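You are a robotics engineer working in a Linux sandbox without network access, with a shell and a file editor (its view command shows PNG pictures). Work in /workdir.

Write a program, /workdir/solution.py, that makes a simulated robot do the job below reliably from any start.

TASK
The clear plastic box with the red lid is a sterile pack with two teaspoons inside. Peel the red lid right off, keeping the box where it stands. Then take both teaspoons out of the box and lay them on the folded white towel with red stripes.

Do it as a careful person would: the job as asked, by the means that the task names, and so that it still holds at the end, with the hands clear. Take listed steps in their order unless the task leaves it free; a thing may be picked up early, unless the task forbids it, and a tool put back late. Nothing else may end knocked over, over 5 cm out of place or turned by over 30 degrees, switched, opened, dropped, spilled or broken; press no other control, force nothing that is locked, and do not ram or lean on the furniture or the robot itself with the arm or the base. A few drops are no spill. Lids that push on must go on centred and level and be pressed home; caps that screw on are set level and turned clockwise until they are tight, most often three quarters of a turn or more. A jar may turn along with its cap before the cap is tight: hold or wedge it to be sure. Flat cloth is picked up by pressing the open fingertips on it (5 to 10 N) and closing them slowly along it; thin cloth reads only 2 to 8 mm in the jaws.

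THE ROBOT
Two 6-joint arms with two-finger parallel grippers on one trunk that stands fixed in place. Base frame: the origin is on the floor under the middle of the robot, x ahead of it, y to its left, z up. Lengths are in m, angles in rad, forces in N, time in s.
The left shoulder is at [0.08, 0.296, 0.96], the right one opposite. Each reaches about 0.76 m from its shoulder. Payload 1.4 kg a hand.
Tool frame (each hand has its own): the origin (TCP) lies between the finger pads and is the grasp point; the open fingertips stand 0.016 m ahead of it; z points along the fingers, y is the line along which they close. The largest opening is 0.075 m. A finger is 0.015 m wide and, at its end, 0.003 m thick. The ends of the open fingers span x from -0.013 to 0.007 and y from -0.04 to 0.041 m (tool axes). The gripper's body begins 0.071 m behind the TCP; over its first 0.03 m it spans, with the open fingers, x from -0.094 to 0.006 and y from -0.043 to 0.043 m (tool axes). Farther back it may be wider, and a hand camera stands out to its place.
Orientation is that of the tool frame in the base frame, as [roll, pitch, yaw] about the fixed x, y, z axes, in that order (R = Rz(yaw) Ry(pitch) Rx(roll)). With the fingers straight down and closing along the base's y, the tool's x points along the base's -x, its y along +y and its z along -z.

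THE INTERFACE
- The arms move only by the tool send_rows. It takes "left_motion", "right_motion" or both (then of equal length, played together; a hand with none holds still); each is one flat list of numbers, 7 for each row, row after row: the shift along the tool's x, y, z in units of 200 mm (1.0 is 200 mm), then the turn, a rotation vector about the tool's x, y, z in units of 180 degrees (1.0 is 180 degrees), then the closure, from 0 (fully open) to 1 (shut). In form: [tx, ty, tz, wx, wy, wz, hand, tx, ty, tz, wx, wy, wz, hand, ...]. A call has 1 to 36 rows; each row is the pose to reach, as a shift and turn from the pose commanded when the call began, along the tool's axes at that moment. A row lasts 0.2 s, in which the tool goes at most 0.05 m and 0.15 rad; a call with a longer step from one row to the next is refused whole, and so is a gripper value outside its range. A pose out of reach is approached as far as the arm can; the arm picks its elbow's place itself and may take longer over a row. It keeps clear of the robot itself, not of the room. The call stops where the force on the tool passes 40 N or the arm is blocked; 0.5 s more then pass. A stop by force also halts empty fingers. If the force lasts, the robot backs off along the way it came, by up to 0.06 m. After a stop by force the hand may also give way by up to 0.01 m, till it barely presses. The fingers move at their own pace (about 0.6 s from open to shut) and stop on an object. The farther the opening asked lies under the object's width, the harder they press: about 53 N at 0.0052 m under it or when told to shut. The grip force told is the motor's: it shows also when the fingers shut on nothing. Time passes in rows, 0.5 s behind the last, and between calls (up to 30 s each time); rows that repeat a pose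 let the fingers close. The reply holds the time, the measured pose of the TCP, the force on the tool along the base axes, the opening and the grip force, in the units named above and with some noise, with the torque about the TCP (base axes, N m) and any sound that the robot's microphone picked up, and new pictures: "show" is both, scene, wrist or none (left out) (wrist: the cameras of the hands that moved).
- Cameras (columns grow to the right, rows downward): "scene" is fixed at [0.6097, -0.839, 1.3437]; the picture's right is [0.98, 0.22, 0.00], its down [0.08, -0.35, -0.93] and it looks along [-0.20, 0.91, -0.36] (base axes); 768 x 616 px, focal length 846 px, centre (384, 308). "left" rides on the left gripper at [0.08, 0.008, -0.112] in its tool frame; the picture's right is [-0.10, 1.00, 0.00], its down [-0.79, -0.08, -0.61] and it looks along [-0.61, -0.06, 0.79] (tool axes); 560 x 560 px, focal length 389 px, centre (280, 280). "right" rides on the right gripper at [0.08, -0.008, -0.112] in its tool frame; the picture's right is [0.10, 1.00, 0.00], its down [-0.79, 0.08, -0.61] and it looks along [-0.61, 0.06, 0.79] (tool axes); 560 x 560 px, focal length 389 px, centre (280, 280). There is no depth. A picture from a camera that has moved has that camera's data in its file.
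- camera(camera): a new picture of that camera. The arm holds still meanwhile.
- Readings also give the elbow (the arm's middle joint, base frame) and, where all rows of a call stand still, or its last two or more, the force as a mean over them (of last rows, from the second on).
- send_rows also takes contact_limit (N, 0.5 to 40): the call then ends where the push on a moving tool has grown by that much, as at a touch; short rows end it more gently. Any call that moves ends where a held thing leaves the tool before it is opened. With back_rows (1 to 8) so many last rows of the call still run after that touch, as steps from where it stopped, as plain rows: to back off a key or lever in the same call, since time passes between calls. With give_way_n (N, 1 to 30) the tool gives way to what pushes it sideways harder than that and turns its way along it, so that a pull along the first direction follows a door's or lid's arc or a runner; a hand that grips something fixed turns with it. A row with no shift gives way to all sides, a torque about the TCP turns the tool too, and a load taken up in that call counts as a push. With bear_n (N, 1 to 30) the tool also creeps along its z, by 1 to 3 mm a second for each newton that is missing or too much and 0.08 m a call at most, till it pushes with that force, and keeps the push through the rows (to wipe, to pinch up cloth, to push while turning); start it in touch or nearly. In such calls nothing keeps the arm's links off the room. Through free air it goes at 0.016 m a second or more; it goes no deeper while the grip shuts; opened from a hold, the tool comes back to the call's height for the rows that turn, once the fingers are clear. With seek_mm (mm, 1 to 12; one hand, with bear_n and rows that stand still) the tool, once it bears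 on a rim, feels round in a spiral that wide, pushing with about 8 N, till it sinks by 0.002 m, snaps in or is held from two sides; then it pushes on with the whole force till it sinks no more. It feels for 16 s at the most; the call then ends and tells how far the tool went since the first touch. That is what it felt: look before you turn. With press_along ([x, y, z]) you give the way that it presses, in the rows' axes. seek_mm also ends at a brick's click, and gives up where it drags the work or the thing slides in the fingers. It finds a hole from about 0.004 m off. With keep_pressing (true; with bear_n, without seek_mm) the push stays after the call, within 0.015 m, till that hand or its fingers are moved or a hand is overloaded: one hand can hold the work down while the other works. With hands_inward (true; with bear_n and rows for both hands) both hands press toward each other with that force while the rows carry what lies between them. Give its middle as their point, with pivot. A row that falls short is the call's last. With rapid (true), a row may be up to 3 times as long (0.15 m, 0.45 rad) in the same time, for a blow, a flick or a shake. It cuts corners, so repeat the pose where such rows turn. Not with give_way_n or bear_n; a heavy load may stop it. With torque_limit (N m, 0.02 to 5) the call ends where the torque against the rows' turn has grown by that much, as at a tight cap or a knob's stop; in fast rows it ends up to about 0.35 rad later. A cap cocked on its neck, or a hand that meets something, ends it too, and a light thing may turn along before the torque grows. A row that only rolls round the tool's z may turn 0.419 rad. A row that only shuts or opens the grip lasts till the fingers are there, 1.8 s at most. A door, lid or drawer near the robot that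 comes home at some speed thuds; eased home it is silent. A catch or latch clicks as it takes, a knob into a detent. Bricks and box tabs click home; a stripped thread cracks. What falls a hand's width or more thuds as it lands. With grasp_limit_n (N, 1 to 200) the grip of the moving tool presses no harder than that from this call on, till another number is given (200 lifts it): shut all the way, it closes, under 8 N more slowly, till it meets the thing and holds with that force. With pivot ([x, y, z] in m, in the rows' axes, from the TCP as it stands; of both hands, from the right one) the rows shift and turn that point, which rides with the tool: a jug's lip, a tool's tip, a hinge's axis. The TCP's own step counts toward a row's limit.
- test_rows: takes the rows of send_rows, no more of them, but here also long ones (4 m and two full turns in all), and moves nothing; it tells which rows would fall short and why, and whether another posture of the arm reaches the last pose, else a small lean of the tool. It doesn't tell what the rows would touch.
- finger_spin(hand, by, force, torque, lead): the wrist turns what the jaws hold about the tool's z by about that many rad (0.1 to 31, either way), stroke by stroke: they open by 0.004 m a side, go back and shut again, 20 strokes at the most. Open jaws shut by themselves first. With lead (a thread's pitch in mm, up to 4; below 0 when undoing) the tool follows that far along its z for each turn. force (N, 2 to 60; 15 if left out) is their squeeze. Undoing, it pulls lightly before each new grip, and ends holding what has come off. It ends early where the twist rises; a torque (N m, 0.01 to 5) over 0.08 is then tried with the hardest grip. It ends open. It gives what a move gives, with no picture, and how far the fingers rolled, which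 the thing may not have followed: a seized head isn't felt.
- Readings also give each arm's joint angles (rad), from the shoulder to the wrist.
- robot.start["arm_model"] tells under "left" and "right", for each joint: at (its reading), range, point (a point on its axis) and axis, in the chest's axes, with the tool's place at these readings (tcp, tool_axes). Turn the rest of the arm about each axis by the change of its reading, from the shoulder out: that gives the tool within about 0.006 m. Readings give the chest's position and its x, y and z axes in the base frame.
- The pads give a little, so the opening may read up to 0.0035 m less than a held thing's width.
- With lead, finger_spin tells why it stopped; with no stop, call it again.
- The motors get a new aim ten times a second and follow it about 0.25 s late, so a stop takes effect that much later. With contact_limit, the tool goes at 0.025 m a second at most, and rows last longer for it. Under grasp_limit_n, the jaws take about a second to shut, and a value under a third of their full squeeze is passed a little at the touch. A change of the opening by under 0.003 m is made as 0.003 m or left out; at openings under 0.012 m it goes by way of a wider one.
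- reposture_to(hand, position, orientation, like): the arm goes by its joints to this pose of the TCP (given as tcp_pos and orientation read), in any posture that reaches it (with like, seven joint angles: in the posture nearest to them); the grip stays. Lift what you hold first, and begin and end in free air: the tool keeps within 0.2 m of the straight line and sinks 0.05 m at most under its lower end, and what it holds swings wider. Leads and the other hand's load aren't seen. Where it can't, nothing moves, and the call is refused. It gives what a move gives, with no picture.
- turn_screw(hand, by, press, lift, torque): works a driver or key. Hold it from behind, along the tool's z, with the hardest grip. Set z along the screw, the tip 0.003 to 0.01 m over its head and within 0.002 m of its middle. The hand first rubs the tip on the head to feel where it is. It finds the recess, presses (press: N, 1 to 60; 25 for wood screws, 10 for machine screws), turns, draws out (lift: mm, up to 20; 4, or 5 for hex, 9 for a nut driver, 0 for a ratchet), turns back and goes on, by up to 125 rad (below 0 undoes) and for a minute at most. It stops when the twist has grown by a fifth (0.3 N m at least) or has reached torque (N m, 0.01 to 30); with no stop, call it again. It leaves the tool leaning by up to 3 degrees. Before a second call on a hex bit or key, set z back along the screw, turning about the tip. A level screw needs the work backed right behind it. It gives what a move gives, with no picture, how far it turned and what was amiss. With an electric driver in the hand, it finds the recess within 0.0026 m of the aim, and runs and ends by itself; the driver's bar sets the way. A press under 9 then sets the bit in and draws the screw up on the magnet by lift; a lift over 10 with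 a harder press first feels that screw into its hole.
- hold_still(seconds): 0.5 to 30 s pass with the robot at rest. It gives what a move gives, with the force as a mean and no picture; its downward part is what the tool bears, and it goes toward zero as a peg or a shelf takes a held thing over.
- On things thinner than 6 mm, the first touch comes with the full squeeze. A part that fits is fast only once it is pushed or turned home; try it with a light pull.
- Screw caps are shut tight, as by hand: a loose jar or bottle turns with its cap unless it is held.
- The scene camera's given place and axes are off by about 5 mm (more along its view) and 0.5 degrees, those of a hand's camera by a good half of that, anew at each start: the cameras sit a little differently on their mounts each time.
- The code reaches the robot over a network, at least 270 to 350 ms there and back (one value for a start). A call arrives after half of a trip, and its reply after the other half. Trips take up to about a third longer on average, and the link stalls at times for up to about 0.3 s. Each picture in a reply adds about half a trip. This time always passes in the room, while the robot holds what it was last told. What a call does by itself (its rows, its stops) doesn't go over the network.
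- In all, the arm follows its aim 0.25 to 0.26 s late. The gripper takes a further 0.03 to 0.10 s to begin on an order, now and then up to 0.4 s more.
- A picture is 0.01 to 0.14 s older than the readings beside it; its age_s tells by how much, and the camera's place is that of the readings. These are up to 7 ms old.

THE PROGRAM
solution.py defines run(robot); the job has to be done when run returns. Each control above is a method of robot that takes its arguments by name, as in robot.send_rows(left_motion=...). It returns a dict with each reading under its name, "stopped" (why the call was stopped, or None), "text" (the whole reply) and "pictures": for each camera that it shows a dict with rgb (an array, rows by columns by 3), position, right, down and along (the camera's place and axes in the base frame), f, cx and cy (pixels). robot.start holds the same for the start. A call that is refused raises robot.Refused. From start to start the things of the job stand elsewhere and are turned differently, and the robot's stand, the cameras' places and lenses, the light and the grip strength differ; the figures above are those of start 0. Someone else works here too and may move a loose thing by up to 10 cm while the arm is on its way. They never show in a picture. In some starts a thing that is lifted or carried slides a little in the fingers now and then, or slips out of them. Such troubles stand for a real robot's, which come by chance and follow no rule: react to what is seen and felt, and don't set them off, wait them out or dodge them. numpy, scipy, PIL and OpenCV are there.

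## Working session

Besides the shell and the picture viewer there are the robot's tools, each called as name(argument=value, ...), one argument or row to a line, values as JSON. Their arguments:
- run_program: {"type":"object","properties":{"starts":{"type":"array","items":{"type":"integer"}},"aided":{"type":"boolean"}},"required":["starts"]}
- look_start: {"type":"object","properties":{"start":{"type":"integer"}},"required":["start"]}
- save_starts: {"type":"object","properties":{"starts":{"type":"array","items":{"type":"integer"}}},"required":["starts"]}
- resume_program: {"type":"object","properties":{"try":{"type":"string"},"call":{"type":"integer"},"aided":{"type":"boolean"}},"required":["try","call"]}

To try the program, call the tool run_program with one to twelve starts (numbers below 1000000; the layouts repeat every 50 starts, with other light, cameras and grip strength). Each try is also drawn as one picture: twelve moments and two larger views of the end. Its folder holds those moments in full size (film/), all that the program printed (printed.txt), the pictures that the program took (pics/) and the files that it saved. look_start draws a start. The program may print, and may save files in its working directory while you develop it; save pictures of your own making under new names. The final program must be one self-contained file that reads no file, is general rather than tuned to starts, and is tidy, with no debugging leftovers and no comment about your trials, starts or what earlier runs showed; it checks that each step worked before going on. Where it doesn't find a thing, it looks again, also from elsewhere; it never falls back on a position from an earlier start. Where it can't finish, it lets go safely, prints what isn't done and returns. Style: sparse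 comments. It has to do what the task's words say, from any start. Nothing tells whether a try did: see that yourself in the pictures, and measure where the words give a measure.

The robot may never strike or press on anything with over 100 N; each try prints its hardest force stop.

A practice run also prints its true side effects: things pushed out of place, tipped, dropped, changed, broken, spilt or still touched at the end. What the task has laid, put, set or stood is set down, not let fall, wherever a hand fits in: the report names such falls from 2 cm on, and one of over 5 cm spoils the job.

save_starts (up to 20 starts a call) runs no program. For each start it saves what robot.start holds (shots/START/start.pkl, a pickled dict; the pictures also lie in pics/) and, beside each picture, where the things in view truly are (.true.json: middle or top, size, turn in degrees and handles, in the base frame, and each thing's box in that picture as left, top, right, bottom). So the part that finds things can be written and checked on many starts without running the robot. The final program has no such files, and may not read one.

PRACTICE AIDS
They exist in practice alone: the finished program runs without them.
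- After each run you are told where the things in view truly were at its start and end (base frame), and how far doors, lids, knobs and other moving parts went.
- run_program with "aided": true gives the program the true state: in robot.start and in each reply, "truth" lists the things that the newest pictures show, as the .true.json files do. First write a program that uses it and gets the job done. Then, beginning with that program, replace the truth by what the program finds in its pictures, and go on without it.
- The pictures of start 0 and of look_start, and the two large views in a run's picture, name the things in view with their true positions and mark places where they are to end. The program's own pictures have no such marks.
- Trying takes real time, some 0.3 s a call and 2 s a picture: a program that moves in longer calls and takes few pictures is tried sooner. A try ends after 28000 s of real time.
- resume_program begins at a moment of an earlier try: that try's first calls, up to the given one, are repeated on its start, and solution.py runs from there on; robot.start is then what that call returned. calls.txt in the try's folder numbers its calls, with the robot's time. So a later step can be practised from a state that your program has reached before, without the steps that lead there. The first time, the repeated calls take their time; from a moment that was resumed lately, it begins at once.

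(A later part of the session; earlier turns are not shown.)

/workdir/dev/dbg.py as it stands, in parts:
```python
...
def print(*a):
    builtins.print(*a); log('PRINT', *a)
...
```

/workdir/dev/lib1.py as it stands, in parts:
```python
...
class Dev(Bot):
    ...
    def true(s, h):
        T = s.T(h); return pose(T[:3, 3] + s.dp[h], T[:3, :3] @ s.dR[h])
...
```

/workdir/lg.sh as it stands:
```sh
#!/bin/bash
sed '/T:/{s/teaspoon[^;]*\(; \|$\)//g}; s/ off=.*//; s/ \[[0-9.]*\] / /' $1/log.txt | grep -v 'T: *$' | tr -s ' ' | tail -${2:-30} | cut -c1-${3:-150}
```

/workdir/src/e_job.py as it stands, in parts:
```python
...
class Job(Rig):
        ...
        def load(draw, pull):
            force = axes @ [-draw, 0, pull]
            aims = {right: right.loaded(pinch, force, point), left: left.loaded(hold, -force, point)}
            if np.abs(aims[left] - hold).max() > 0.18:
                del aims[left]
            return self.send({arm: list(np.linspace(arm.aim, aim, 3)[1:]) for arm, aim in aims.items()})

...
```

```bash
cd /workdir; ls runs/053_start112; ./lg.sh runs/053_start112 400 170 | sed -n '18,150p'
```

```text
calls.txt
film
film.png
log.txt
pics
printed.txt
solution.py
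state.pkl
#58 open_hand/jaws L tip=[-53.4 4.5 8.6] dip=3 lead=[-1.4 -0.8 1.9] F=[ 1.2 -0.5 -1.4] w=75.1 g=0 
#59 withdraw/move L tip=[-86.7 16.9 15.3] dip=4 lead=[-2.2 0.3 2.1] F=[ 3. -0.6 -2.3] w=75.1 g=0 
#60 park/move L tip=[-208.1 251.2 159.3] dip=59 lead=[-0.7 2.7 -3.4] F=[-1.8 -2.8 -4. ] w=75.1 g=0 
 see_lid scene True share=0.97 chi=3.7 box=[548.7 126.5] -4.5 
 step find_box None
#62 look_from/move R tip=[-116. -113.8 151.1] dip=47 lead=[ 4.2 1.8 -4.6] F=[-3.4 -3.7 -3.1] w=74.7 g=0 
 see_lid right True share=0.88 chi=3.6 box=[551.2 125.7] -5.1 
#64 look_from/move R tip=[ -66.6 -116.4 115.2] dip=25 lead=[ 0.4 -1. -7.8] F=[ 0. -0.7 0.9] w=74.7 g=0 
 see_lid right True share=0.73 chi=3.7 box=[551.8 125.2] -5.3 
#66 look_from/move R tip=[-54.6 -95.2 79.5] dip=15 lead=[ 1.5 -1.7 -4.7] F=[-1.7 0.7 1.8] w=74.7 g=0 
 see_lid right True share=0.64 chi=1.6 box=[552.2 125.3] -5.4 
#68 look_from/move L tip=[-119.3 28.7 141.7] dip=54 lead=[ 1.8 -2.8 -4.1] F=[-2. 1.2 -1.6] w=75.1 g=0 
 see_lid left True share=0.96 chi=1.4 box=[551.8 125.2] -5.3 
#70 look_from/move L tip=[-107.1 31.9 110.7] dip=25 lead=[-0.4 -0.9 -1.7] F=[ 3.2 -1.6 0.6] w=75.1 g=0 
 see_lid left True share=0.87 chi=3.7 box=[551.4 125.2] -5.3 
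#72 reach_box/move L tip=[-89.2 21.5 47.3] dip=10 lead=[-4.1 -0.4 -7.6] F=[-0.6 0.3 3.4] w=75.1 g=0 
#73 reach_box/move L tip=[-82.6 17.1 13.5] dip=8 lead=[-3. -1.8 -5.3] F=[-0.2 -0.5 2. ] w=75.1 g=0 
 see_lid right True share=0.68 chi=1.5 box=[551.6 125.2] -5.3 
#75 reach_box/move L tip=[-56.2 10.1 10. ] dip=3 lead=[ 0.1 -2.5 -3.1] F=[-2.3 1.9 2.2] w=75.1 g=0 
#76 reach_box/move L tip=[-49.4 5.7 7. ] dip=4 lead=[ 0.1 -0.8 -4.5] F=[-1.9 2. 2.6] w=75.1 g=0 
 T: box [0.553, 0.128, 0.93] y-6 t0; lid [0.553, 0.127, 0.961] y-5 t0
 step reach_box True
 T: towel [0.518, -0.157, 0.908] y175 t0
 see_lid right True share=0.62 chi=8.1 box=[551.7 125. ] -5.2 
#78 pinch_lid/move R tip=[-51.4 -67.9 70. ] dip=15 lead=[ 3.2 1.7 -3. ] F=[-3.9 -1.9 -0.3] w=44.6 g=0 
 see_lid right True share=0.56 chi=8.8 box=[551.5 125. ] -5.1 
#80 pinch_lid/move R tip=[-44.5 -38.5 61.2] dip=15 lead=[ 1. 1.2 -3.9] F=[-4.1 -2.4 0.3] w=44.6 g=0 
#81 pinch_lid/settle R tip=[-44. -39.2 59.6] dip=15 lead=[-2.2 -2.6 -9.8] F=[1.2 0.2 2.2] w=44.6 g=0 
#82 pinch_lid/jaws R tip=[-43.7 -39.2 61. ] dip=14 lead=[ -2.6 -2.5 -11.1] F=[-0.1 0.4 0.9] w=17.8 g=55 
 T: box [0.553, 0.128, 0.931] y-6 t1; lid [0.553, 0.128, 0.961] y-5 t1
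 step pinch_lid True
#83 hold_box/jaws L tip=[-50. 5. 6.8] dip=4 lead=[ 0.6 -0.2 -4.3] F=[-1. 1.4 2. ] w=68.6 g=6 
 T: lid [0.553, 0.128, 0.962] y-5 t1
 step hold_box True
#84 pop_lid/load R tip=[-45.4 -37.2 62.5] dip=14 lead=[-17.5 4. -5.2] F=[ 6.5 1.8 -0.4] w=17.6 g=55 
#84 pop_lid/load L tip=[-48.7 7.4 7.7] dip=4 lead=[5.5 3.5 7.6] F=[-2.9 0. -2.4] w=68.6 g=6 
#85 pop_lid/load R tip=[-47.4 -36.3 63.2] dip=14 lead=[-41.1 9.4 -9.9] F=[ 8.4 -0.2 -0.6] w=17.6 g=55 
#85 pop_lid/load L tip=[-48.4 8.2 8.4] dip=3 lead=[13.7 10.7 18.2] F=[-5.7 0.1 -2.8] w=68.6 g=6 
#86 pop_lid/jaws L tip=[-48.4 8. 8.2] dip=3 lead=[13.8 10.9 18.4] F=[-5.5 0.6 -0.2] w=68.0 g=19 
 T: lid [0.553, 0.129, 0.962] y-5 t1
#87 pop_lid/load R tip=[-47.3 -36.3 64.1] dip=14 lead=[-40. 11. 3.9] F=[ 3.5 -2.1 -3.3] w=17.6 g=56 
#87 pop_lid/load L tip=[-48.5 8. 6.9] dip=4 lead=[ 8.8 12.8 0.2] F=[-7.4 0. 3. ] w=68.0 g=20 
 T: lid [0.553, 0.129, 0.962] y-6 t2
#88 pop_lid/load R tip=[-47.4 -36.3 64.6] dip=14 lead=[-39.4 11.6 10.7] F=[ 7.1 0.4 -2.9] w=17.6 g=55 
#88 pop_lid/load L tip=[-48.7 7.9 6.4] dip=4 lead=[ 6.1 14. -8.8] F=[-6. 1.1 3. ] w=68.0 g=20 
#89 pop_lid/load R tip=[-47.5 -36.3 65.5] dip=14 lead=[-39.1 12.3 17.2] F=[ 4.6 -1.3 -3.8] w=17.6 g=55 
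#89 pop_lid/load L tip=[-49. 8.1 6. ] dip=4 lead=[ 3.3 15. -17.9] F=[-4.5 0.2 4.4] w=68.0 g=20 
 T: box [0.553, 0.128, 0.932] y-6 t1; lid [0.553, 0.129, 0.963] y-6 t2
#90 pop_lid/load R tip=[-47.9 -36. 66.3] dip=13 lead=[-38.6 12.5 23.7] F=[ 3.8 -1.8 -3.2] w=17.5 g=55 
#90 pop_lid/load L tip=[-49.2 8.1 5.5] dip=4 lead=[ -0.1 16.2 -26.8] F=[-7.5 0.2 5.4] w=68.0 g=20 
 T: towel [0.518, -0.157, 0.908] y175 t0
#91 pop_lid/load R tip=[-48.1 -36.4 67. ] dip=13 lead=[-38.3 13.3 30.3] F=[ 4.8 -1.2 -6.7] w=17.5 g=55 
#91 pop_lid/load L tip=[-49.2 8.1 4.9] dip=4 lead=[ -3.8 17.6 -35.4] F=[-6.7 0.9 4.8] w=68.0 g=19 
 T: lid [0.552, 0.129, 0.963] y-6 t2
#92 pop_lid/load R tip=[-48.2 -36.3 67.5] dip=13 lead=[-38.4 13.6 37.2] F=[ 2.6 -0.4 -4.4] w=17.5 g=55 
#92 pop_lid/load L tip=[-49.4 7.8 4.5] dip=4 lead=[ -7.6 19.2 -44.2] F=[-4.5 1.1 5.5] w=68.0 g=19 
#93 pop_lid/load R tip=[-47.9 -36.1 68.2] dip=13 lead=[-38.9 13.7 43.7] F=[ 3.6 -3. -8.5] w=17.5 g=55 
#93 pop_lid/load L tip=[-49.3 8. 4.1] dip=4 lead=[-12. 20.6 -52.9] F=[-5.9 1.4 4.9] w=68.0 g=19 
 T: lid [0.552, 0.129, 0.964] y-6 t2
#94 pop_lid/load R tip=[-48.4 -35.5 70.4] dip=13 lead=[-38.7 13.3 48.8] F=[ 5.3 -1.1 -7.9] w=17.1 g=55 
 T: box [0.553, 0.128, 0.933] y-6 t3; lid [0.552, 0.13, 0.965] y-6 t4
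#95 pop_lid/load R tip=[-48.7 -34.9 73.1] dip=12 lead=[-39. 12.9 53.5] F=[ 7.4 0.9 -8.9] w=16.7 g=55 
 T: box [0.552, 0.128, 0.935] y-6 t5; lid [0.552, 0.13, 0.966] y-6 t5
#96 pop_lid/load R tip=[-48.7 -35. 73.3] dip=12 lead=[-39.6 13.1 60.5] F=[ -0.5 -2.3 -10.4] w=16.7 g=55 
 T: towel [0.518, -0.157, 0.908] y175 t0; lid [0.552, 0.13, 0.966] y-6 t6
#97 g/pop_lid L tip=[-49.7 4.1 6.9] dip=4 lead=[ 0.4 0.6 -4.3] F=[-3.7 1.6 3.9] w=67.7 g=18 
#97 g/pop_lid R tip=[-43.9 -38.6 68.3] dip=13 lead=[ -2.6 -3. -18.1] F=[-3.3 0.2 1.1] w=16.6 g=55 
#98 open_hand/jaws L tip=[-49.5 4.3 7.3] dip=3 lead=[ 0.1 0.5 -4.7] F=[-2.2 0.4 1.5] w=75.1 g=0 
 T: box [0.553, 0.127, 0.934] y-6 t5; lid [0.552, 0.13, 0.965] y-6 t6
 step pop_lid False
#99 open_hand/jaws R tip=[-44.4 -39.8 61.7] dip=14 lead=[ -1.9 -1.9 -11.8] F=[-1.5 -0.2 1.5] w=74.9 g=0 
 T: box [0.553, 0.128, 0.93] y-8 t0; lid [0.553, 0.127, 0.961] y-8 t0
#100 withdraw/move R tip=[-49.5 -71.7 77.1] dip=14 lead=[-2.8 -4.1 2. ] F=[ 4. 2.6 -1.7] w=74.9 g=0 
#101 park/move R tip=[-169.7 -518.8 157.3] dip=60 lead=[-3.4 -0.2 -2. ] F=[ 2.4 -0.9 1.1] w=74.9 g=0 
#102 open_hand/jaws L tip=[-49.2 4.5 7.4] dip=3 lead=[-0.2 0.4 -4.8] F=[-1.5 0.5 2.2] w=75.1 g=0 
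#103 withdraw/move L tip=[-82. 17.3 16. ] dip=4 lead=[-2.1 0.9 1.5] F=[ 3. -1. -2.1] w=75.1 g=0 
#104 park/move L tip=[-237.4 233.5 157.5] dip=60 lead=[ 1.1 -0.1 -1.6] F=[-2.6 -2.6 -2.4] w=75.1 g=0 
 see_lid scene True share=0.98 chi=0.6 box=[551.5 126. ] -7.1 
 step find_box None
#106 look_from/move R tip=[-114.4 -112.2 150.1] dip=48 lead=[ 2.3 0.4 -3.5] F=[-4.7 -5.7 -3.8] w=74.9 g=0 
 see_lid right True share=0.84 chi=2.7 box=[552.7 125.7] -7.3 
#108 look_from/move R tip=[ -65.6 -114.8 112.9] dip=25 lead=[-0.9 -2.4 -5.5] F=[4.3 1.4 1.7] w=74.9 g=0 
 see_lid right True share=0.72 chi=1.9 box=[553. 125.3] -7.5 
#110 look_from/move R tip=[-51.8 -94.1 81.1] dip=15 lead=[-1.5 -2.5 -6.1] F=[-3. -0.4 1.1] w=74.9 g=0 
 see_lid right True share=0.62 chi=2.4 box=[553.5 125.3] -7.7 
#112 look_from/move L tip=[-122.8 28.7 139. ] dip=55 lead=[ 5.1 -3.2 -1.4] F=[-3.6 0.8 -1.6] w=75.1 g=0 
 see_lid left True share=0.96 chi=1.4 box=[553.2 125.1] -7.6 
#114 look_from/move L tip=[-106. 30.1 109.2] dip=25 lead=[-1.4 0.9 -0. ] F=[ 3.1 -1.8 2. ] w=75.1 g=0 
 see_lid left True share=0.85 chi=1.6 box=[553.1 125.2] -7.5 
#116 reach_box/move L tip=[-90.7 19.3 46.1] dip=10 lead=[-3.5 -0.7 -6.3] F=[ 0.1 -0.9 2.3] w=75.1 g=0 
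#117 reach_box/move L tip=[-81.7 18.1 11.9] dip=8 lead=[-2.9 -0.6 -4. ] F=[-1. 1.1 2.2] w=75.1 g=0 
 see_lid right True share=0.63 chi=2.2 box=[553.2 125.1] -7.6 
#119 reach_box/move L tip=[-57.4 10.1 6.5] dip=4 lead=[ 1.3 -2.5 0.4] F=[-2.1 0.9 2.5] w=75.1 g=0 
#120 reach_box/move L tip=[-53.1 9. 6.3] dip=3 lead=[ 3.4 -4.4 -3.7] F=[-8.6 3.9 3.6] w=74.9 g=0 
 step reach_box True
 see_lid right True share=0.61 chi=1.8 box=[553.3 125. ] -7.6 
#122 pinch_lid/move R tip=[-47.4 -67.5 68.7] dip=15 lead=[-1. 0.3 -1.4] F=[-6.3 -2.5 0.3] w=44.8 g=0 
 see_lid right True share=0.57 chi=5.2 box=[553.1 125.2] -7.6 
#124 pinch_lid/move R tip=[-43.1 -40.4 60.2] dip=15 lead=[-1. 1.4 -4.4] F=[-4.2 -2. -0.2] w=44.8 g=0 
#125 pinch_lid/settle R tip=[-44.1 -40.8 60.6] dip=15 lead=[-4. -0.4 -1.9] F=[2. 0.8 0.3] w=44.8 g=0 
#126 pinch_lid/settle R tip=[-44.1 -41.8 57. ] dip=15 lead=[-3. -0.5 -0. ] F=[ 0.1 0.5 -0.1] w=44.8 g=0 
#127 pinch_lid/jaws R tip=[-44.5 -41.2 61.3] dip=14 lead=[-2.8 -1.1 -4.2] F=[0.2 0.1 0.4] w=16.9 g=55 
 T: box [0.553, 0.128, 0.931] y-8 t0; lid [0.553, 0.128, 0.961] y-8 t1
 step pinch_lid True
#128 hold_box/jaws L tip=[-52.6 6.8 6.1] dip=4 lead=[ 2.7 -0.1 -2. ] F=[-9. 3.3 4.2] w=65.9 g=7 
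 T: box [0.555, 0.129, 0.93] y-9 t0; towel [0.518, -0.157, 0.908] y175 t0; lid [0.554, 0.128, 0.962] y-9 t1
#129 hold_box/jaws L tip=[-52.5 6.4 6.1] dip=4 lead=[ 2.7 0.3 -2. ] F=[-8.2 2.2 3.3] w=75.1 g=0 
#130 hold_box/move L tip=[-52.3 5.9 5.9] dip=4 lead=[ 6.8 -5. -3.3] F=[-19.3 8.5 5.9] w=74.9 g=0 
 T: box [0.554, 0.129, 0.93] y-9 t0
#131 hold_box/jaws L tip=[-51.7 6.8 5.7] dip=4 lead=[ 6.2 -5.6 -3.2] F=[-19.7 6.6 5.1] w=65.9 g=6 
 T: lid [0.555, 0.129, 0.962] y-9 t1
#132 hold_box/jaws L tip=[-51.9 5. 5.8] dip=4 lead=[ 6.6 -3.9 -3.3] F=[-18.6 6.4 5.5] w=74.9 g=0 
#133 hold_box/move R tip=[-44.4 -38.8 62.9] dip=14 lead=[-4.4 -0. 2.4] F=[ 6.5 2.3 -1. ] w=16.7 g=55 
#134 hold_box/jaws L tip=[-46.6 6. 6.1] dip=4 lead=[ 6.3 -4.9 -3.5] F=[-19.7 5. 7.3] w=66.6 g=6 
 T: box [0.555, 0.128, 0.93] y-9 t0; 
#135 hold_box/jaws L tip=[-46.7 4.6 6. ] dip=4 lead=[ 6.6 -3.5 -3.5] F=[-19.1 5.7 4.2] w=75.1 g=0 
 T: box [0.555, 0.128, 0.931] y-9 t0; towel [0.518, -0.157, 0.908] y175 t0; lid [0.555, 0.129, 0.962] y-10 t2
#136 hold_box/move R tip=[-39.6 -37.3 62.6] dip=14 lead=[-5.7 0.1 3. ] F=[ 4.5 0.6 -0.4] w=16.7 g=55 
 T: box [0.555, 0.129, 0.931] y-9 t1; lid [0.555, 0.13, 0.962] y-10 t2
#137 hold_box/jaws L tip=[-42. 5.8 5.9] dip=3 lead=[ 6.1 -4.5 -3.3] F=[-19. 5.8 6.8] w=67.5 g=4 
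 T: box [0.554, 0.129, 0.931] y-9 t2; lid [0.554, 0.13, 0.962] y-10 t2
#138 hold_box/jaws L tip=[-42.5 4.3 6.1] dip=3 lead=[ 6.7 -3.2 -3.4] F=[-19.4 5.9 7.7] w=74.5 g=0 
#139 hold_box/move R tip=[-36.4 -36.8 62.7] dip=14 lead=[-3.8 1. 2.7] F=[ 5.8 1.8 -1.1] w=16.6 g=54 
 T: box [0.554, 0.129, 0.931] y-10 t2; towel [0.518, -0.157, 0.908] y175 t0; lid [0.554, 0.131, 0.962] y-10 t2
#140 hold_box/jaws L tip=[-38.4 6. 5.9] dip=3 lead=[ 5.6 -4.6 -3.2] F=[-20.7 6. 7.4] w=68.0 g=8 
 T: lid [0.553, 0.131, 0.962] y-10 t2
#141 hold_box/jaws L tip=[-38.7 4.1 6.1] dip=3 lead=[ 6. -2.9 -3.4] F=[-18.7 5.5 7.1] w=75.1 g=0 
#142 hold_box/move R tip=[-34. -36.9 63. ] dip=13 lead=[-3.7 1.5 2.6] F=[ 5.2 0.7 -1.1] w=16.6 g=55 
 T: box [0.553, 0.129, 0.931] y-10 t1; lid [0.553, 0.13, 0.962] y-10 t2
 step hold_box False
#143 open_hand/jaws R tip=[-31. -37.3 62.8] dip=13 lead=[-4.2 2. 2.8] F=[1.6 0.1 0.2] w=74.5 g=0 
 T: box [0.553, 0.129, 0.93] y-10 t0; lid [0.553, 0.129, 0.961] y-10 t0
#144 withdraw/move R tip=[-38.1 -70.4 75.6] dip=13 lead=[-2.1 -2.8 3.5] F=[ 6. 3.4 -2. ] w=74.5 g=0 
```

```bash
cd /workdir; ./lg.sh runs/053_start112 1000 150 | sed -n '14,80p'; cat runs/053_start112/printed.txt | head
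```

```text
 see_towel right True 0.71 [ 510. -162.] -2
#12 look_from/move R tip=[-113.7 -111.6 146.1] dip=48 lead=[ 0.5 1.6 -4.6] F=[1.1 0.7 2.2] w=75.1 g=0 
 see_lid right True share=0.86 chi=0.1 box=[551.8 126.3] 0.9 
#14 look_from/move R tip=[ -66.6 -116. 114. ] dip=25 lead=[ 0.4 -1.3 -6.5] F=[ 0. -0.6 2.2] w=75.1 g=0 
 see_lid right True share=0.81 chi=5.0 box=[554.8 126.6] 0.0 
#16 look_from/move R tip=[-53.4 -93. 82.6] dip=15 lead=[-2.1 -0.2 -7.6] F=[-0.8 -0.7 2.5] w=75.1 g=0 
 see_lid right True share=0.69 chi=11.0 box=[553.4 126.9] 0.4 
#18 look_from/move L tip=[-118.9 26.6 137.1] dip=55 lead=[ 1.2 -1.1 0.4] F=[-3.2 1.4 -2.4] w=75.1 g=0 
 see_lid left True share=0.95 chi=2.7 box=[550.4 127.3] 0.5 
#20 look_from/move L tip=[-105.2 30. 107.2] dip=25 lead=[-2.1 1.1 1.6] F=[ 2.4 -1.8 0.6] w=75.1 g=0 
 see_lid left True share=0.86 chi=2.8 box=[549.7 127.5] 0.6 
#22 reach_box/move L tip=[-91. 20.7 45. ] dip=10 lead=[-2.3 0.8 -5.4] F=[-0.6 0.9 1.7] w=75.1 g=0 
#23 reach_box/move L tip=[-81.5 16.9 13.8] dip=8 lead=[-2.7 1.6 -5.7] F=[ 0.4 -0.6 3.4] w=75.1 g=0 
 see_lid right True share=0.71 chi=3.1 box=[549.5 127.6] 0.7 
#25 reach_box/move L tip=[-56.7 10.3 8.5] dip=3 lead=[ 1.9 0.7 -1.5] F=[-1.6 0.5 2. ] w=75.1 g=0 
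#26 reach_box/move L tip=[-50.3 4. 9.1] dip=3 lead=[-0.1 -1.5 -6.4] F=[-1.6 0. 1.7] w=75.1 g=0 
 step reach_box True
 see_lid right True share=0.67 chi=2.9 box=[549.4 127.6] 0.7 
#28 pinch_lid/move R tip=[-51.3 -63.4 69.2] dip=15 lead=[ 3.1 -1. -2.5] F=[-7.2 -3.3 0.9] w=45.0 g=0 
 see_lid right True share=0.59 chi=1.9 box=[549.3 127.6] 0.8 
#30 pinch_lid/move R tip=[-46.2 -38.2 60.1] dip=15 lead=[ 2.6 2.3 -3.2] F=[-5.1 -2.2 0.9] w=45.0 g=0 
#31 pinch_lid/settle R tip=[-44.3 -39.7 57. ] dip=15 lead=[ 1.6 -0.4 -7. ] F=[-3.1 -0.7 2. ] w=45.0 g=0 
#32 pinch_lid/jaws R tip=[-43.5 -39.1 58.9] dip=15 lead=[ 0.9 -0.9 -8.7] F=[-0.9 -0.4 1.4] w=18.2 g=55 
 T: box [0.552, 0.13, 0.932] y-3 t3; lid [0.552, 0.129, 0.961] y-3 t3
 step pinch_lid True
#33 hold_box/jaws L tip=[-49.4 5.2 9.4] dip=3 lead=[-1. -2.7 -6.7] F=[-2.9 2.2 2. ] w=70.0 g=5 
 T: box [0.551, 0.13, 0.932] y-3 t3; 
 step hold_box True
#34 pop_lid/load R tip=[-45.9 -37.5 59.7] dip=14 lead=[-16. 3. -4.] F=[3.3 0.4 0.4] w=18.2 g=55 
#34 pop_lid/load L tip=[-48.2 8. 10.2] dip=3 lead=[5.4 3.7 7.3] F=[-1.1 -0.2 -1.3] w=70.0 g=5 
 T: box [0.552, 0.13, 0.932] y-3 t2; lid [0.552, 0.129, 0.961] y-3 t2
#35 pop_lid/load R tip=[-47.6 -36.7 60.3] dip=14 lead=[-38.2 6.9 -7.1] F=[9.3 0.4 0.4] w=18.2 g=55 
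#35 pop_lid/load L tip=[-47.7 9. 10.4] dip=3 lead=[12.7 11.6 18. ] F=[-6.6 -0.3 -0.6] w=70.0 g=5 
 T: box [0.551, 0.13, 0.932] y-3 t2; 
#36 pop_lid/jaws L tip=[-47.7 9. 10.3] dip=3 lead=[12.7 11.6 18.1] F=[-7. 1.1 -1.4] w=69.7 g=17 
 T: towel [0.518, -0.156, 0.908] y175 t0
#37 pop_lid/load R tip=[-47.8 -36.6 60.5] dip=14 lead=[-37.4 8. 6.3] F=[ 5.9 -0.9 -1.9] w=18.2 g=55 
#37 pop_lid/load L tip=[-48.2 8.4 9.3] dip=3 lead=[ 8.2 14.5 -0.8] F=[-7. 1.8 -3.7] w=69.7 g=16 
 T: lid [0.551, 0.129, 0.961] y-3 t2
#38 pop_lid/load R tip=[-47.7 -36.8 61. ] dip=14 lead=[-37.4 8.6 12.6] F=[ 4.6 0. -4.1] w=18.2 g=55 
#38 pop_lid/load L tip=[-48.3 8.6 8.6] dip=3 lead=[ 5.3 15.6 -9.8] F=[-7.2 0.6 4.4] w=69.7 g=16 
#39 pop_lid/load R tip=[-47.6 -36.9 61.3] dip=14 lead=[-37.5 9.1 19. ] F=[ 4.8 -0.9 -4.4] w=18.2 g=55 
#39 pop_lid/load L tip=[-48.4 8.2 7.7] dip=3 lead=[ 2.2 17.4 -18.6] F=[-6.6 2. 4. ] w=69.5 g=16 
#40 pop_lid/load R tip=[-47.7 -36.9 61.5] dip=14 lead=[-37.5 9.4 25.6] F=[ 2.6 -1.8 -4.1] w=18.2 g=55 
#40 pop_lid/load L tip=[-48.5 8.2 7.1] dip=4 lead=[ -1.1 18.9 -27.7] F=[-6.9 1. 4.5] w=69.5 g=17 
#41 pop_lid/load R tip=[-47.8 -36.8 62. ] dip=14 lead=[-37.6 9.6 31.8] F=[ 4.8 -0.2 -5.4] w=18.2 g=55 
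#41 pop_lid/load L tip=[-48.7 8.3 6.5] dip=4 lead=[ -4.8 20.5 -36.5] F=[-6.6 -0.4 4.4] w=69.5 g=16 
 T: box [0.551, 0.129, 0.932] y-3 t2; 
#42 pop_lid/load R tip=[-48.1 -36.9 62.3] dip=14 lead=[-37.6 9.9 38.3] F=[ 8.9 0.6 -8. ] w=18.2 g=56 
#42 pop_lid/load L tip=[-49. 8.1 5. ] dip=4 lead=[ -8.6 22.5 -44.4] F=[-6.8 2.5 6.2] w=69.3 g=16 
 T: box [0.551, 0.129, 0.931] y-3 t1; lid [0.551, 0.128, 0.96] y-3 t1
#43 pop_lid/load R tip=[-48. -36.9 62.7] dip=14 lead=[-38.1 10. 44.6] F=[ 4.8 -0.4 -7.4] w=18.2 g=55 
#43 pop_lid/load L tip=[-49.2 7.9 4.5] dip=4 lead=[-12.7 24.5 -53. ] F=[-5.4 1.7 8.5] w=69.3 g=16 
#44 pop_lid/load R tip=[-47.8 -37. 63.4] dip=14 lead=[-38.8 10.1 50.6] F=[ 4.4 -0.8 -9. ] w=18.2 g=55 
#45 pop_lid/load R tip=[-49.2 -37.1 68.5] dip=13 lead=[-38.3 10.3 52.4] F=[ 8.9 1.4 -9.1] w=17.8 g=56 
 heard: pop
 T: box [0.55, 0.129, 0.933] y-3 t1; lid [0.549, 0.128, 0.964] y-3 t1
#46 g/pop_lid L tip=[-50. 3.7 6.9] dip=4 lead=[-0.4 -1.3 -4.4] F=[-2.8 2.3 5.2] w=69.1 g=16 
#46 g/pop_lid R tip=[-45.4 -38.7 62.3] dip=14 lead=[ 2.5 -1.3 -12. ] F=[ 2.6 -1.4 2. ] w=17.8 g=56 
 T: box [0.551, 0.128, 0.931] y-3 t1; towel [0.518, -0.156, 0.908] y175 t0; lid [0.551, 0.128, 0.963] y-3 t1
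#47 open_hand/jaws L tip=[-49.9 3.5 7.2] dip=4 lead=[-0.6 -1.2 -4.7] F=[-2.6 0.2 3.2] w=75.1 g=0 
 T: box [0.553, 0.129, 0.93] y-4 t0; lid [0.553, 0.128, 0.962] y-4 t1
 step pop_lid True
#48 free_lid/move R tip=[-43.1 -39.1 61.8] dip=2 lead=[-2.1 -1.6 -6.7] F=[-1.5 -0.3 1.7] w=16.0 g=55 
 T: box [0.554, 0.13, 0.932] y-4 t2; lid [0.554, 0.129, 0.962] y-4 t2
#49 free_lid/move R tip=[-46.2 -44.7 85.9] dip=-4 lead=[ 2.6 -3.1 -0.1] F=[-2.6 -1.4 2.8] w=16.0 g=55 
 T: box [0.544, 0.13, 0.957] y-3 t9; towel [0.518, -0.157, 0.908] y175 t0; lid [0.547, 0.125, 0.988] y-2 t9
Traceback (most recent call last):
  File "solution.py", line 1334, in run
    _run(robot)
    ~~~~^^^^^^^
  File "solution.py", line 1352, in _run
    job.survey(); job.remove_lid(); log('BITE', job.bite)
                  ~~~~~~~~~~~~~~^^
  File "solution.py", line 984, in remove_lid
    raise Trouble('the lid does not come off')
<run_path>.Trouble: the lid does not come off
```

```bash
cd /workdir; grep -n "step \|heard\|stopped\|force" runs/053_start115/log.txt | cut -c1-140 | head -60; grep "T:" runs/053_start115/log.txt | sed 's/teaspoon[^;]*\(; \|$\)//g; s/towel[^;]*\(; \|$\)//g' | grep "box\|lid" | head -40 | cut -c1-120
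```

```text
30:   step reach_box True
38:   step pinch_lid True
46:   step hold_box True
66:      heard: pop
73:   step pop_lid True
88:   step free_lid False
98:   step find_box None
114:   step reach_box True
123:   step pinch_lid True
126:   step hold_box True
166:   step pop_lid False
176:   step find_box None
192:   step reach_box True
201:   step pinch_lid True
227:   step hold_box False
236:   step find_box None
252:   step reach_box True
261:   step pinch_lid True
289:   step hold_box False
299:   step find_box None
315:   step reach_box True
322:   step pinch_lid True
349:   step hold_box False
358:   step find_box None
374:   step reach_box True
383:   step pinch_lid True
396:#264 [433.1] hold_box/jaws L tip=[-50.1   7.2   5.7] dip=4 lead=[0. 0. 0.] F=[-2.3  0.4  1.3] w=59.2 g=35 stopped in row 2 (left hand): 
402:#267 [438.3] hold_box/jaws L tip=[-44.9   5.3   5.9] dip=4 lead=[0. 0. 0.] F=[ 0.4 -0.3  1.2] w=59.4 g=36 stopped in row 2 (left hand): 
413:   step hold_box False
422:   step find_box None
438:   step reach_box True
446:   step pinch_lid True
473:   step hold_box False
482:   step find_box None
498:   step reach_box False
506:   step find_box None
      T: box [0.55, 0.13, 0.93] y0 t0; lid [0.55, 0.13, 0.959] y0 t0
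      T: box [0.55, 0.13, 0.932] y0 t3; lid [0.55, 0.132, 0.961] y0 t3
      T: box [0.55, 0.13, 0.932] y0 t4; lid [0.55, 0.132, 0.961] y0 t4
      T: box [0.55, 0.13, 0.933] y0 t4; lid [0.55, 0.132, 0.962] y0 t4
      T: box [0.55, 0.131, 0.933] y0 t4; lid [0.55, 0.133, 0.962] y0 t4
      T: box [0.55, 0.13, 0.933] y0 t5; lid [0.55, 0.133, 0.962] y0 t5
      T: box [0.55, 0.131, 0.934] y0 t5; lid [0.549, 0.133, 0.965] y0 t6
      T: lid [0.55, 0.132, 0.965] y0 t6
      T: box [0.551, 0.131, 0.931] y-1 t1; lid [0.552, 0.131, 0.963] y0 t2
      T: box [0.542, 0.13, 0.95] y2 t12; lid [0.548, 0.126, 0.99] y1 t9
      T: box [0.542, 0.124, 0.951] y0 t11; lid [0.547, 0.126, 0.992] y0 t2
      T: box [0.542, 0.123, 0.951] y0 t11; 
      T: box [0.543, 0.123, 0.951] y-1 t11; lid [0.549, 0.125, 0.993] y0 t2
      T: box [0.543, 0.123, 0.951] y-1 t12
      T: box [0.55, 0.125, 0.938] y0 t13; lid [0.55, 0.133, 0.972] y0 t9
      T: box [0.551, 0.125, 0.93] y-5 t0; lid [0.551, 0.125, 0.961] y-4 t0
      T: box [0.551, 0.125, 0.931] y-5 t1; lid [0.551, 0.126, 0.962] y-4 t1
      T: box [0.552, 0.125, 0.931] y-4 t1; 
      T: box [0.552, 0.126, 0.931] y-4 t1; lid [0.551, 0.126, 0.962] y-4 t2
      T: box [0.552, 0.126, 0.931] y-5 t1; lid [0.551, 0.126, 0.962] y-5 t2
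      T: lid [0.551, 0.127, 0.962] y-5 t2
      T: lid [0.551, 0.127, 0.963] y-5 t2
      T: box [0.552, 0.125, 0.932] y-5 t2; lid [0.551, 0.126, 0.963] y-5 t2
      T: box [0.552, 0.126, 0.932] y-5 t2; lid [0.551, 0.127, 0.963] y-5 t3
      T: box [0.552, 0.125, 0.933] y-5 t3; lid [0.551, 0.127, 0.964] y-5 t4
      T: box [0.552, 0.124, 0.934] y-6 t5; lid [0.551, 0.127, 0.966] y-6 t4
      T: box [0.552, 0.125, 0.935] y-6 t5; lid [0.551, 0.127, 0.967] y-6 t4
      T: box [0.552, 0.124, 0.936] y-6 t6; lid [0.55, 0.128, 0.968] y-6 t5
      T: box [0.553, 0.123, 0.933] y-6 t5; lid [0.553, 0.126, 0.964] y-7 t6
      T: box [0.553, 0.123, 0.93] y-8 t0; lid [0.553, 0.123, 0.961] y-8 t0
      T: lid [0.553, 0.123, 0.961] y-8 t1
      T: box [0.554, 0.123, 0.93] y-8 t0; 
      T: lid [0.553, 0.123, 0.962] y-8 t1
      T: box [0.553, 0.123, 0.93] y-8 t0; 
      T: lid [0.553, 0.123, 0.962] y-8 t2
      T: box [0.552, 0.122, 0.93] y-9 t0; lid [0.552, 0.122, 0.962] y-9 t2
      T: lid [0.552, 0.122, 0.963] y-9 t2
      T: box [0.551, 0.122, 0.93] y-10 t0; lid [0.551, 0.122, 0.963] y-10 t2
      T: lid [0.551, 0.121, 0.961] y-10 t0
      T: box [0.552, 0.122, 0.93] y-10 t0; lid [0.552, 0.122, 0.961] y-10 t0
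```

```bash
cd /workdir; python3 - <<'E'
import json,glob
for s in range(30):
    f=glob.glob(f'shots/{s}/pics/*scene*.true.json') or glob.glob(f'shots/{s}/*scene*.true.json')
    if not f: continue
    t=json.load(open(f[0]))
    t=t if isinstance(t,list) else t.get('things',t)
    b=[x for x in t if x['name']=='food box']
    print(s, b[0]['centre'], b[0]['yaw'], end=' | ')
E
echo; cat dev/bx.py; python3 dev/bx.py 040 | tail -30
```

```text
0 [0.5, 0.08, 0.93] 0.0 | 1 [0.55, 0.13, 0.93] 0.0 | 2 [0.5, 0.13, 0.93] 0.0 | 3 [0.55, 0.13, 0.93] 0.0 | 4 [0.55, 0.13, 0.93] 0.0 | 5 [0.5, 0.13, 0.93] 0.0 | 6 [0.55, 0.13, 0.93] 0.0 | 7 [0.5, 0.08, 0.93] 0.0 | 8 [0.5, 0.13, 0.93] 0.0 | 9 [0.5, 0.18, 0.93] 0.0 | 10 [0.55, 0.13, 0.93] 0.0 | 11 [0.5, 0.18, 0.93] 0.0 | 12 [0.55, 0.13, 0.93] 0.0 | 13 [0.55, 0.13, 0.93] 0.0 | 14 [0.5, 0.08, 0.93] 0.0 | 15 [0.55, 0.13, 0.93] 0.0 | 16 [0.55, 0.13, 0.93] 0.0 | 17 [0.55, 0.13, 0.93] 0.0 | 18 [0.55, 0.13, 0.93] 0.0 | 19 [0.5, 0.08, 0.93] 0.0 | 20 [0.5, 0.08, 0.93] 0.0 | 21 [0.55, 0.18, 0.93] 0.0 | 22 [0.55, 0.13, 0.93] 0.0 | 23 [0.55, 0.18, 0.93] 0.0 | 24 [0.55, 0.13, 0.93] 0.0 | 25 [0.55, 0.13, 0.93] 0.0 | 26 [0.5, 0.18, 0.93] 0.0 | 27 [0.55, 0.08, 0.93] 0.0 | 28 [0.55, 0.13, 0.93] 0.0 | 29 [0.55, 0.08, 0.93] 0.0 | 
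import sys,re,glob,math
for d in sorted(glob.glob(f'/workdir/runs/{sys.argv[1]}_start*'), key=lambda d:int(d.split('start')[1])):
    last=None; who=''; out=[]; tl=None; recent=[]
    for l in open(d+'/log.txt'):
        if l.startswith('#'): who=l.split()[0]+l.split()[2].split('/')[0]+l.split()[3]
        m=re.search(r'box \[([^\]]*)\] y(-?\d+) t(\d+)',l)
        if m:
            p=[float(x)*1000 for x in m.group(1).split(',')]+[int(m.group(2))]
            if last and (math.hypot(p[0]-last[0],p[1]-last[1])>3.5 or abs(p[3]-last[3])>3): out.append(f'{who}:{p[0]-last[0]:.0f},{p[1]-last[1]:.0f},{p[3]-last[3]}')
            last=p
        m=re.search(r'towel \[([^\]]*)\] y(-?\d+)',l)
        if m:
            p=[float(x)*1000 for x in m.group(1).split(',')]
            if tl and math.hypot(p[0]-tl[0],p[1]-tl[1])>3.5: out.append(f'TOWEL{who}:{p[0]-tl[0]:.0f},{p[1]-tl[1]:.0f}')
            tl=p
    print(d.split('/')[-1],*out)
040_start52 TOWEL#54lay_lidR:-4,-2
040_start54 #43free_lidR:2,3,0 #44free_lidR:-4,-1,-1 #49open_handL:2,1,4
040_start55
040_start56 #43free_lidR:2,3,0 #44free_lidR:-5,-2,-1 TOWEL#54lay_lidR:-7,-1
040_start57
040_start58
040_start122
040_start127 #92take_spoonL:-2,-4,4
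```

```bash
cd /workdir; cat src/f_spoons.py; cat src/a_geo.py
```

```text
    # The spoons

    def floor(self, xy):
        z = np.full(len(xy), COUNTER)
        for T, shape, height in ((self.towel, TOWEL, TOWEL_TOP), (self.lid, LID, LID_HEIGHT),
                                 (self.box(), BOX, BOX_FLOOR)):
            z[outside(T, shape, xy) < 0] = COUNTER + height
        return z

    def finder(self, name, pic):
        return SpoonFinder(pic, self.camera(name, pic), self.floor)

    def is_boxed(self, spot):
        D = np.linalg.inv(self.box()) @ place(*spot)
        return abs(D[0, 3]) < 0.025 and abs(D[1, 3]) < 0.03 and abs(D[1, 0]) < 0.25

    def loose_spoon(self, skip):
        """The place of a spoon that is not yet laid on the towel; a faint one counts where one is expected."""
        box, towel = self.box()[:2, 3], self.towel[:2, 3]
        points = [box] if self.lost_at is None else [self.lost_at, box, (box + towel) / 2, towel]
        for trust in (1, 0.5):
            for name, pic, xy in self.views(points, skip):
                options = []
                for score, spot in self.finder(name, pic).search(xy, 0.16):
                    fell_here = self.lost_at is not None and np.linalg.norm(spot[:2] - self.lost_at) < 0.09
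                    score += 0.15 if self.is_boxed(spot) else 0.08 if fell_here else 0
                    if score > 0.42 + 0.08 * trust and not any(same_spoon(spot, other) for other in self.laid):
                        options.append((score, *spot))
                if options:
                    return np.array(max(options)[1:])
            points = [box + [0, side] for side in (0.1, -0.1)] + [box - [0.07, 0], towel, towel - [0, 0.12]]
        raise Trouble('a teaspoon is not to be seen')

    def propped_spoon(self):
        """The place of a fallen spoon that rests on the box's rim, and how high its middle lies, from two sides."""
        box = self.box()
        if self.lost_at is None or outside(box, BOX, self.lost_at) > 0.06:
            return None
        pics = (self.look_at(self.left, box[:2, 3], turn) for turn in (25, -10))
        finders = [self.finder('left', pic) for pic in pics if pic]
        ups, options = np.arange(0.016, 0.081, 0.008), []
        for props in [(0, 0), (0.055, 0.055), *product(ups, [0]), *product([0], ups)] * (len(finders) == 2):
            first, second = finders
            first.props = second.props = props
            for score, spot in first.search(box[:2, 3], 0.12, 5):
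                again, seen = second.fit(bowl_of(spot), spot[2], 2)
                apart = np.linalg.norm((seen - spot) * [0.3, 1, 0.1])
                options.append((min(score, again) - 8 * apart, (spot + seen) / 2, 0.6 * props[0] + 0.4 * props[1]))
        score, spot, lift = max(options, key=lambda option: option[0], default=(0, None, 0))
        return (spot, lift) if score > 0.3 and lift > 0.008 else None

    def hand_room(self, T):
        """How far the low parts of the hand and its camera stay from the box."""
        points = carry(T, HAND)
        above = points[:, 2] - COUNTER - BOX_TOP
        return np.maximum(outside(self.box(), BOX, points[:, :2]), above).min()

    def grip_pose(self, spot, flip, dip, lean=0.0):
        """The hand astride a spoon's middle, with its fingertips on the floor."""
        z = self.floor(spot[None, :2])[0] - COUNTER + 0.0055
        return place(*spot) @ tips_at([0, 0, z], spin([np.radians(lean), 0, 0]) @ facing(flip, dip))

    def choose_grip(self, spot):
        """The hand that takes a spoon best, from which end, and how it dips and leans."""
        box, options = self.box(), []
        inside = outside(box, BOX, spot[:2]) < 0
        aside = np.cross(place(*spot)[:3, 0], np.r_[spot[:2] - box[:2, 3], 0])[2]
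        for arm, flip, dip, lean in product(self.arms, (0, 180), range(54, 36, -4),
                                            [np.clip(600 * aside, -12, 12)] if inside else [0, -12, 12]):
            T = self.grip_pose(spot, flip, dip, lean)
            room = 0.01 if inside else min(self.hand_room(T), 0.01)
            options.append((dip + 100 * arm.side * spot[1] + 3000 * room - abs(lean) / 2, T, arm, flip, dip, lean))
        for _, T, *choice in sorted(options, key=lambda option: -option[0]):
            if choice[0].reaches(T):
                return choice
        raise Trouble('a teaspoon lies out of reach')

    def close_look(self, arm, spot):
        """The spoon's place as seen from just behind it, or None; the box has moved as the spoon in it has."""
        finder = self.finder(arm.name, self.picture(arm.name))
        fits = [finder.fit(bowl, spot[2], 12) for bowl in spoon_line(spot, BOWL_AT + np.array([0, -0.02, 0.02]))]
        score, seen = max(fits, key=lambda fit: fit[0])
        if score < 0.3:
            return None
        if outside(self.box(), BOX, spot[:2]) < 0:
            self.belief.mean[:2] += seen[:2] - spot[:2]
        if self.lost_at is None and not self.is_boxed(seen):
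            self.belief.mean[Belief.BOX] = seen
            return None
        return seen

    def take_spoon(self, spot, lift):
        """Returns the hand that holds the spoon and how, or None."""
        arm, flip, dip, lean = self.choose_grip(spot)
        self.park(self.arms[arm is self.left])
        arm.opening = 0.026 if lift else 0.018
        T = self.grip_pose(spot, flip, dip, lean)
        over = COUNTER + BOX_TOP + 0.04 + lift / 2
        self.move(arm, raised(arm.at(), 1.0), raised(pose(-0.065 * unit(T[:3, 2] * [1, 1, 0])) @ T, over + 0.01))
        spot = spot if lift else self.close_look(arm, spot)
        if spot is None:
            return None
        T = backed(self.grip_pose(spot, flip, dip, lean), up=lift)
        self.move(arm, raised(T, over), backed(T, up=0.03), step=0.015)
        self.move(arm, T, step=0.006)
        self.jaws(arm, 0.0, grasp_limit_n=20)
        if 0.001 < arm.width < 0.012:
            return arm, flip, dip
        self.jaws(arm, max(arm.width + 0.006, 0.018))
        self.move(arm, raised(T, over), step=0.012)
        return None

    def choose_bed(self, arm, flip, steepest):
        """The place on the towel for the spoon in this hand, and the hand's pose there."""
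        far, options = np.r_[self.towel[:2, 3], np.radians(arm.bearing(self.towel[:2, 3]))], []
        for ahead, dip in ((0.008, 40), (0.002, 36), (-0.008, 34), (-0.025, 32), (-0.045, 30)):
            middle = spoon_line(far, [ahead])[0]
            if arm.reaches(self.grip_pose(np.r_[middle, far[2]], 0, dip)):
                break
        for turn, side in product(range(-70, 71, 10), (-0.019, 0.019, -0.036, 0.036)):
            yaw = np.radians(arm.bearing(middle) + turn + flip)
            spot = np.r_[middle + side * np.array([-np.sin(yaw), np.cos(yaw)]), yaw]
            line = spoon_line(spot, np.linspace(-0.07, 0.07, 15))
            gap = min(0.034, outside(self.lid, LID, line).min() + 0.02, *(spoon_gap(line, laid) for laid in self.laid))
            room = min(self.hand_room(self.grip_pose(spot, flip, steepest - 8)), 0.01)
            overhang = max(outside(self.towel, TOWEL, line).max(), -0.004)
            options.append((3 * gap + 2 * room - overhang - abs(turn) / 2500 - abs(side + 0.002) / 4, spot))
        for _, spot in sorted(options, key=lambda option: -option[0]):
            for dip in range(steepest, 26, -2):
                if arm.reaches(self.grip_pose(spot, flip, dip)):
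                    return spot, self.grip_pose(spot, flip, dip)
        raise Trouble('the towel is out of reach')

    def carry_spoon(self, arm, *goals, step):
        """Tells whether the spoon is still in the hand."""
        for way in (goals, goals[-1:], goals[-1:]):
            there = self.move(arm, *way, step=step)
            if arm.width < 0.001:
                self.lost_at = arm.at()[:2, 3]
                return False
            if there:
                return True
        raise Trouble(f'the {arm.name} arm is blocked')

    def lay_spoon(self, arm, flip, dip, droop):
        """Carries the spoon low to the towel and sets it down; tells whether it stayed in the hand till then."""
        box, start = self.box(), arm.at()
        _, T = self.choose_bed(arm, flip, dip)
        low = backed(pose(-0.045 * unit(T[:3, 2] * [1, 1, 0])) @ T, up=0.042 + droop)
        way = [backed(start, up=max(low[2, 3] - start[2, 3], 0.02))]
        room = min(self.hand_room(pose((low - start)[:3, 3] * [k, k, 0]) @ way[0]) for k in np.linspace(0, 1, 9))
        if room < 0.005 or outside(box, BOX, start[:2, 3]) < 0:
            way = [backed(start, up=COUNTER + BOX_TOP + 0.036 + droop - start[2, 3])]
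            aside = (low - start)[:3, 3] @ box[:3, 1]
            way.append(pose(box[:3, 1] * np.clip(aside, -0.085, 0.085)) @ way[0])
        if not (self.carry_spoon(arm, way[0], step=0.01) and self.carry_spoon(arm, *way[1:], low, step=0.025)):
            return False
        self.see_towel(arm.name, self.picture(arm.name))
        spot, T = self.choose_bed(arm, flip, dip)
        if not (self.carry_spoon(arm, backed(T, up=0.025 + droop), step=0.015)
                and self.carry_spoon(arm, T, step=0.005)):
            return False
        self.settle(arm, T, 0.012)
        self.jaws(arm, 0.018)
        self.move(arm, backed(T, 0.01, 0.025), step=0.01)
        self.laid.append(spot)
        return True

    def check_towel(self):
        """Keep as laid those spoons that are seen where they were put, with both ends on the towel."""
        count, seen = len(self.laid), []
        for name, pic, _ in self.views([self.towel[:2, 3]]):
            self.see_towel(name, pic)
            spots = [spot for score, spot in self.finder(name, pic).search(self.towel[:2, 3], 0.12)
                     if score > 0.35 and outside(self.towel, TOWEL, spoon_line(spot, [-0.045, BOWL_AT])).max() < 0]
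            for k, laid in enumerate(self.laid):
                match = next((i for i, spot in enumerate(spots) if same_spoon(spot, laid)), None)
                if match is not None:
                    self.laid[k] = spots.pop(match)
                    seen.append(k)
            if len(set(seen)) == count:
                return
        self.laid, self.lost_at = [self.laid[k] for k in set(seen)], self.towel[:2, 3]

    def move_spoons(self):
        misses = 0
        for _ in range(10):
            spot, lift = self.propped_spoon() or (self.loose_spoon(misses % 5), 0.0)
            held = self.take_spoon(spot, lift)
            misses = 0 if held else misses + 1
            if held and self.lay_spoon(*held, lift):
                self.check_towel()
            if len(self.laid) == 2:
                return
        raise Trouble('the teaspoons keep getting away')

    def finish(self):
        """Sets down what a hand still holds and takes both hands away."""
        for arm in self.arms[::-1]:
            if arm.opening == 0 and arm.width > 0.001:
                down = backed(arm.at(), up=COUNTER + 0.012 - arm.at()[2, 3])
                self.send({arm: arm.plan([down], 0.005)}, contact_limit=10)
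            if arm.at()[2, 3] < 1.0:
                self.withdraw(arm)
            self.park(arm)
"""Peel the lid off the sterile box and lay its two teaspoons on the striped towel."""
from itertools import product

import cv2
import numpy as np
from scipy.ndimage import gaussian_filter, map_coordinates
from scipy.optimize import least_squares
from scipy.spatial.transform import Rotation

COUNTER = 0.9
WORKPLACE = (0.55, 0.0)
OPEN = 0.075
TIP = 0.016


class Trouble(Exception):
    pass


# Geometry

def pose(p, R=np.eye(3)):
    T = np.eye(4)
    T[:3, :3], T[:3, 3] = R, p
    return T


def unit(v):
    return np.asarray(v, float) / np.linalg.norm(v)


def spin(w):
    return cv2.Rodrigues(np.asarray(w, float))[0]


def frame(z, x):
    z = unit(z)
    x = unit(x - z * np.dot(x, z))
    return np.column_stack([x, np.cross(z, x), z])


def twist(A, B):
    """Shift and turn from pose A to pose B."""
    return np.r_[B[:3, 3] - A[:3, 3], Rotation.from_matrix(B[:3, :3] @ A[:3, :3].T).as_rotvec()]


def motion(d):
    return pose(d[:3], spin(d[3:]))


def carry(T, points):
    return np.asarray(points) @ T[:3, :3].T + T[:3, 3]


def place(x, y, yaw=0.0):
    return pose([x, y, COUNTER], spin([0, 0, yaw]))


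def yaw_of(T):
    return np.arctan2(T[1, 0], T[0, 0])


def wrapped(angle):
    return (angle + np.pi) % (2 * np.pi) - np.pi


def facing(yaw, dip, roll=0.0):
    """Tool axes for fingers that point along yaw, dipped and rolled (degrees); unrolled, the jaws close level."""
    level = frame([1, 0, 0], [0, 0, -1])
    yaw, dip, roll = np.radians([yaw, dip, roll])
    return spin([0, 0, yaw]) @ spin([0, dip, 0]) @ spin([roll, 0, 0]) @ level


def tips_at(point, R):
    return pose(point - TIP * R[:, 2], R)


def backed(T, back=0.0, up=0.0):
    return pose(T[:3, 3] - back * T[:3, 2] + [0, 0, up], T[:3, :3])


def raised(T, z):
    return backed(T, up=max(z - T[2, 3], 0))
```

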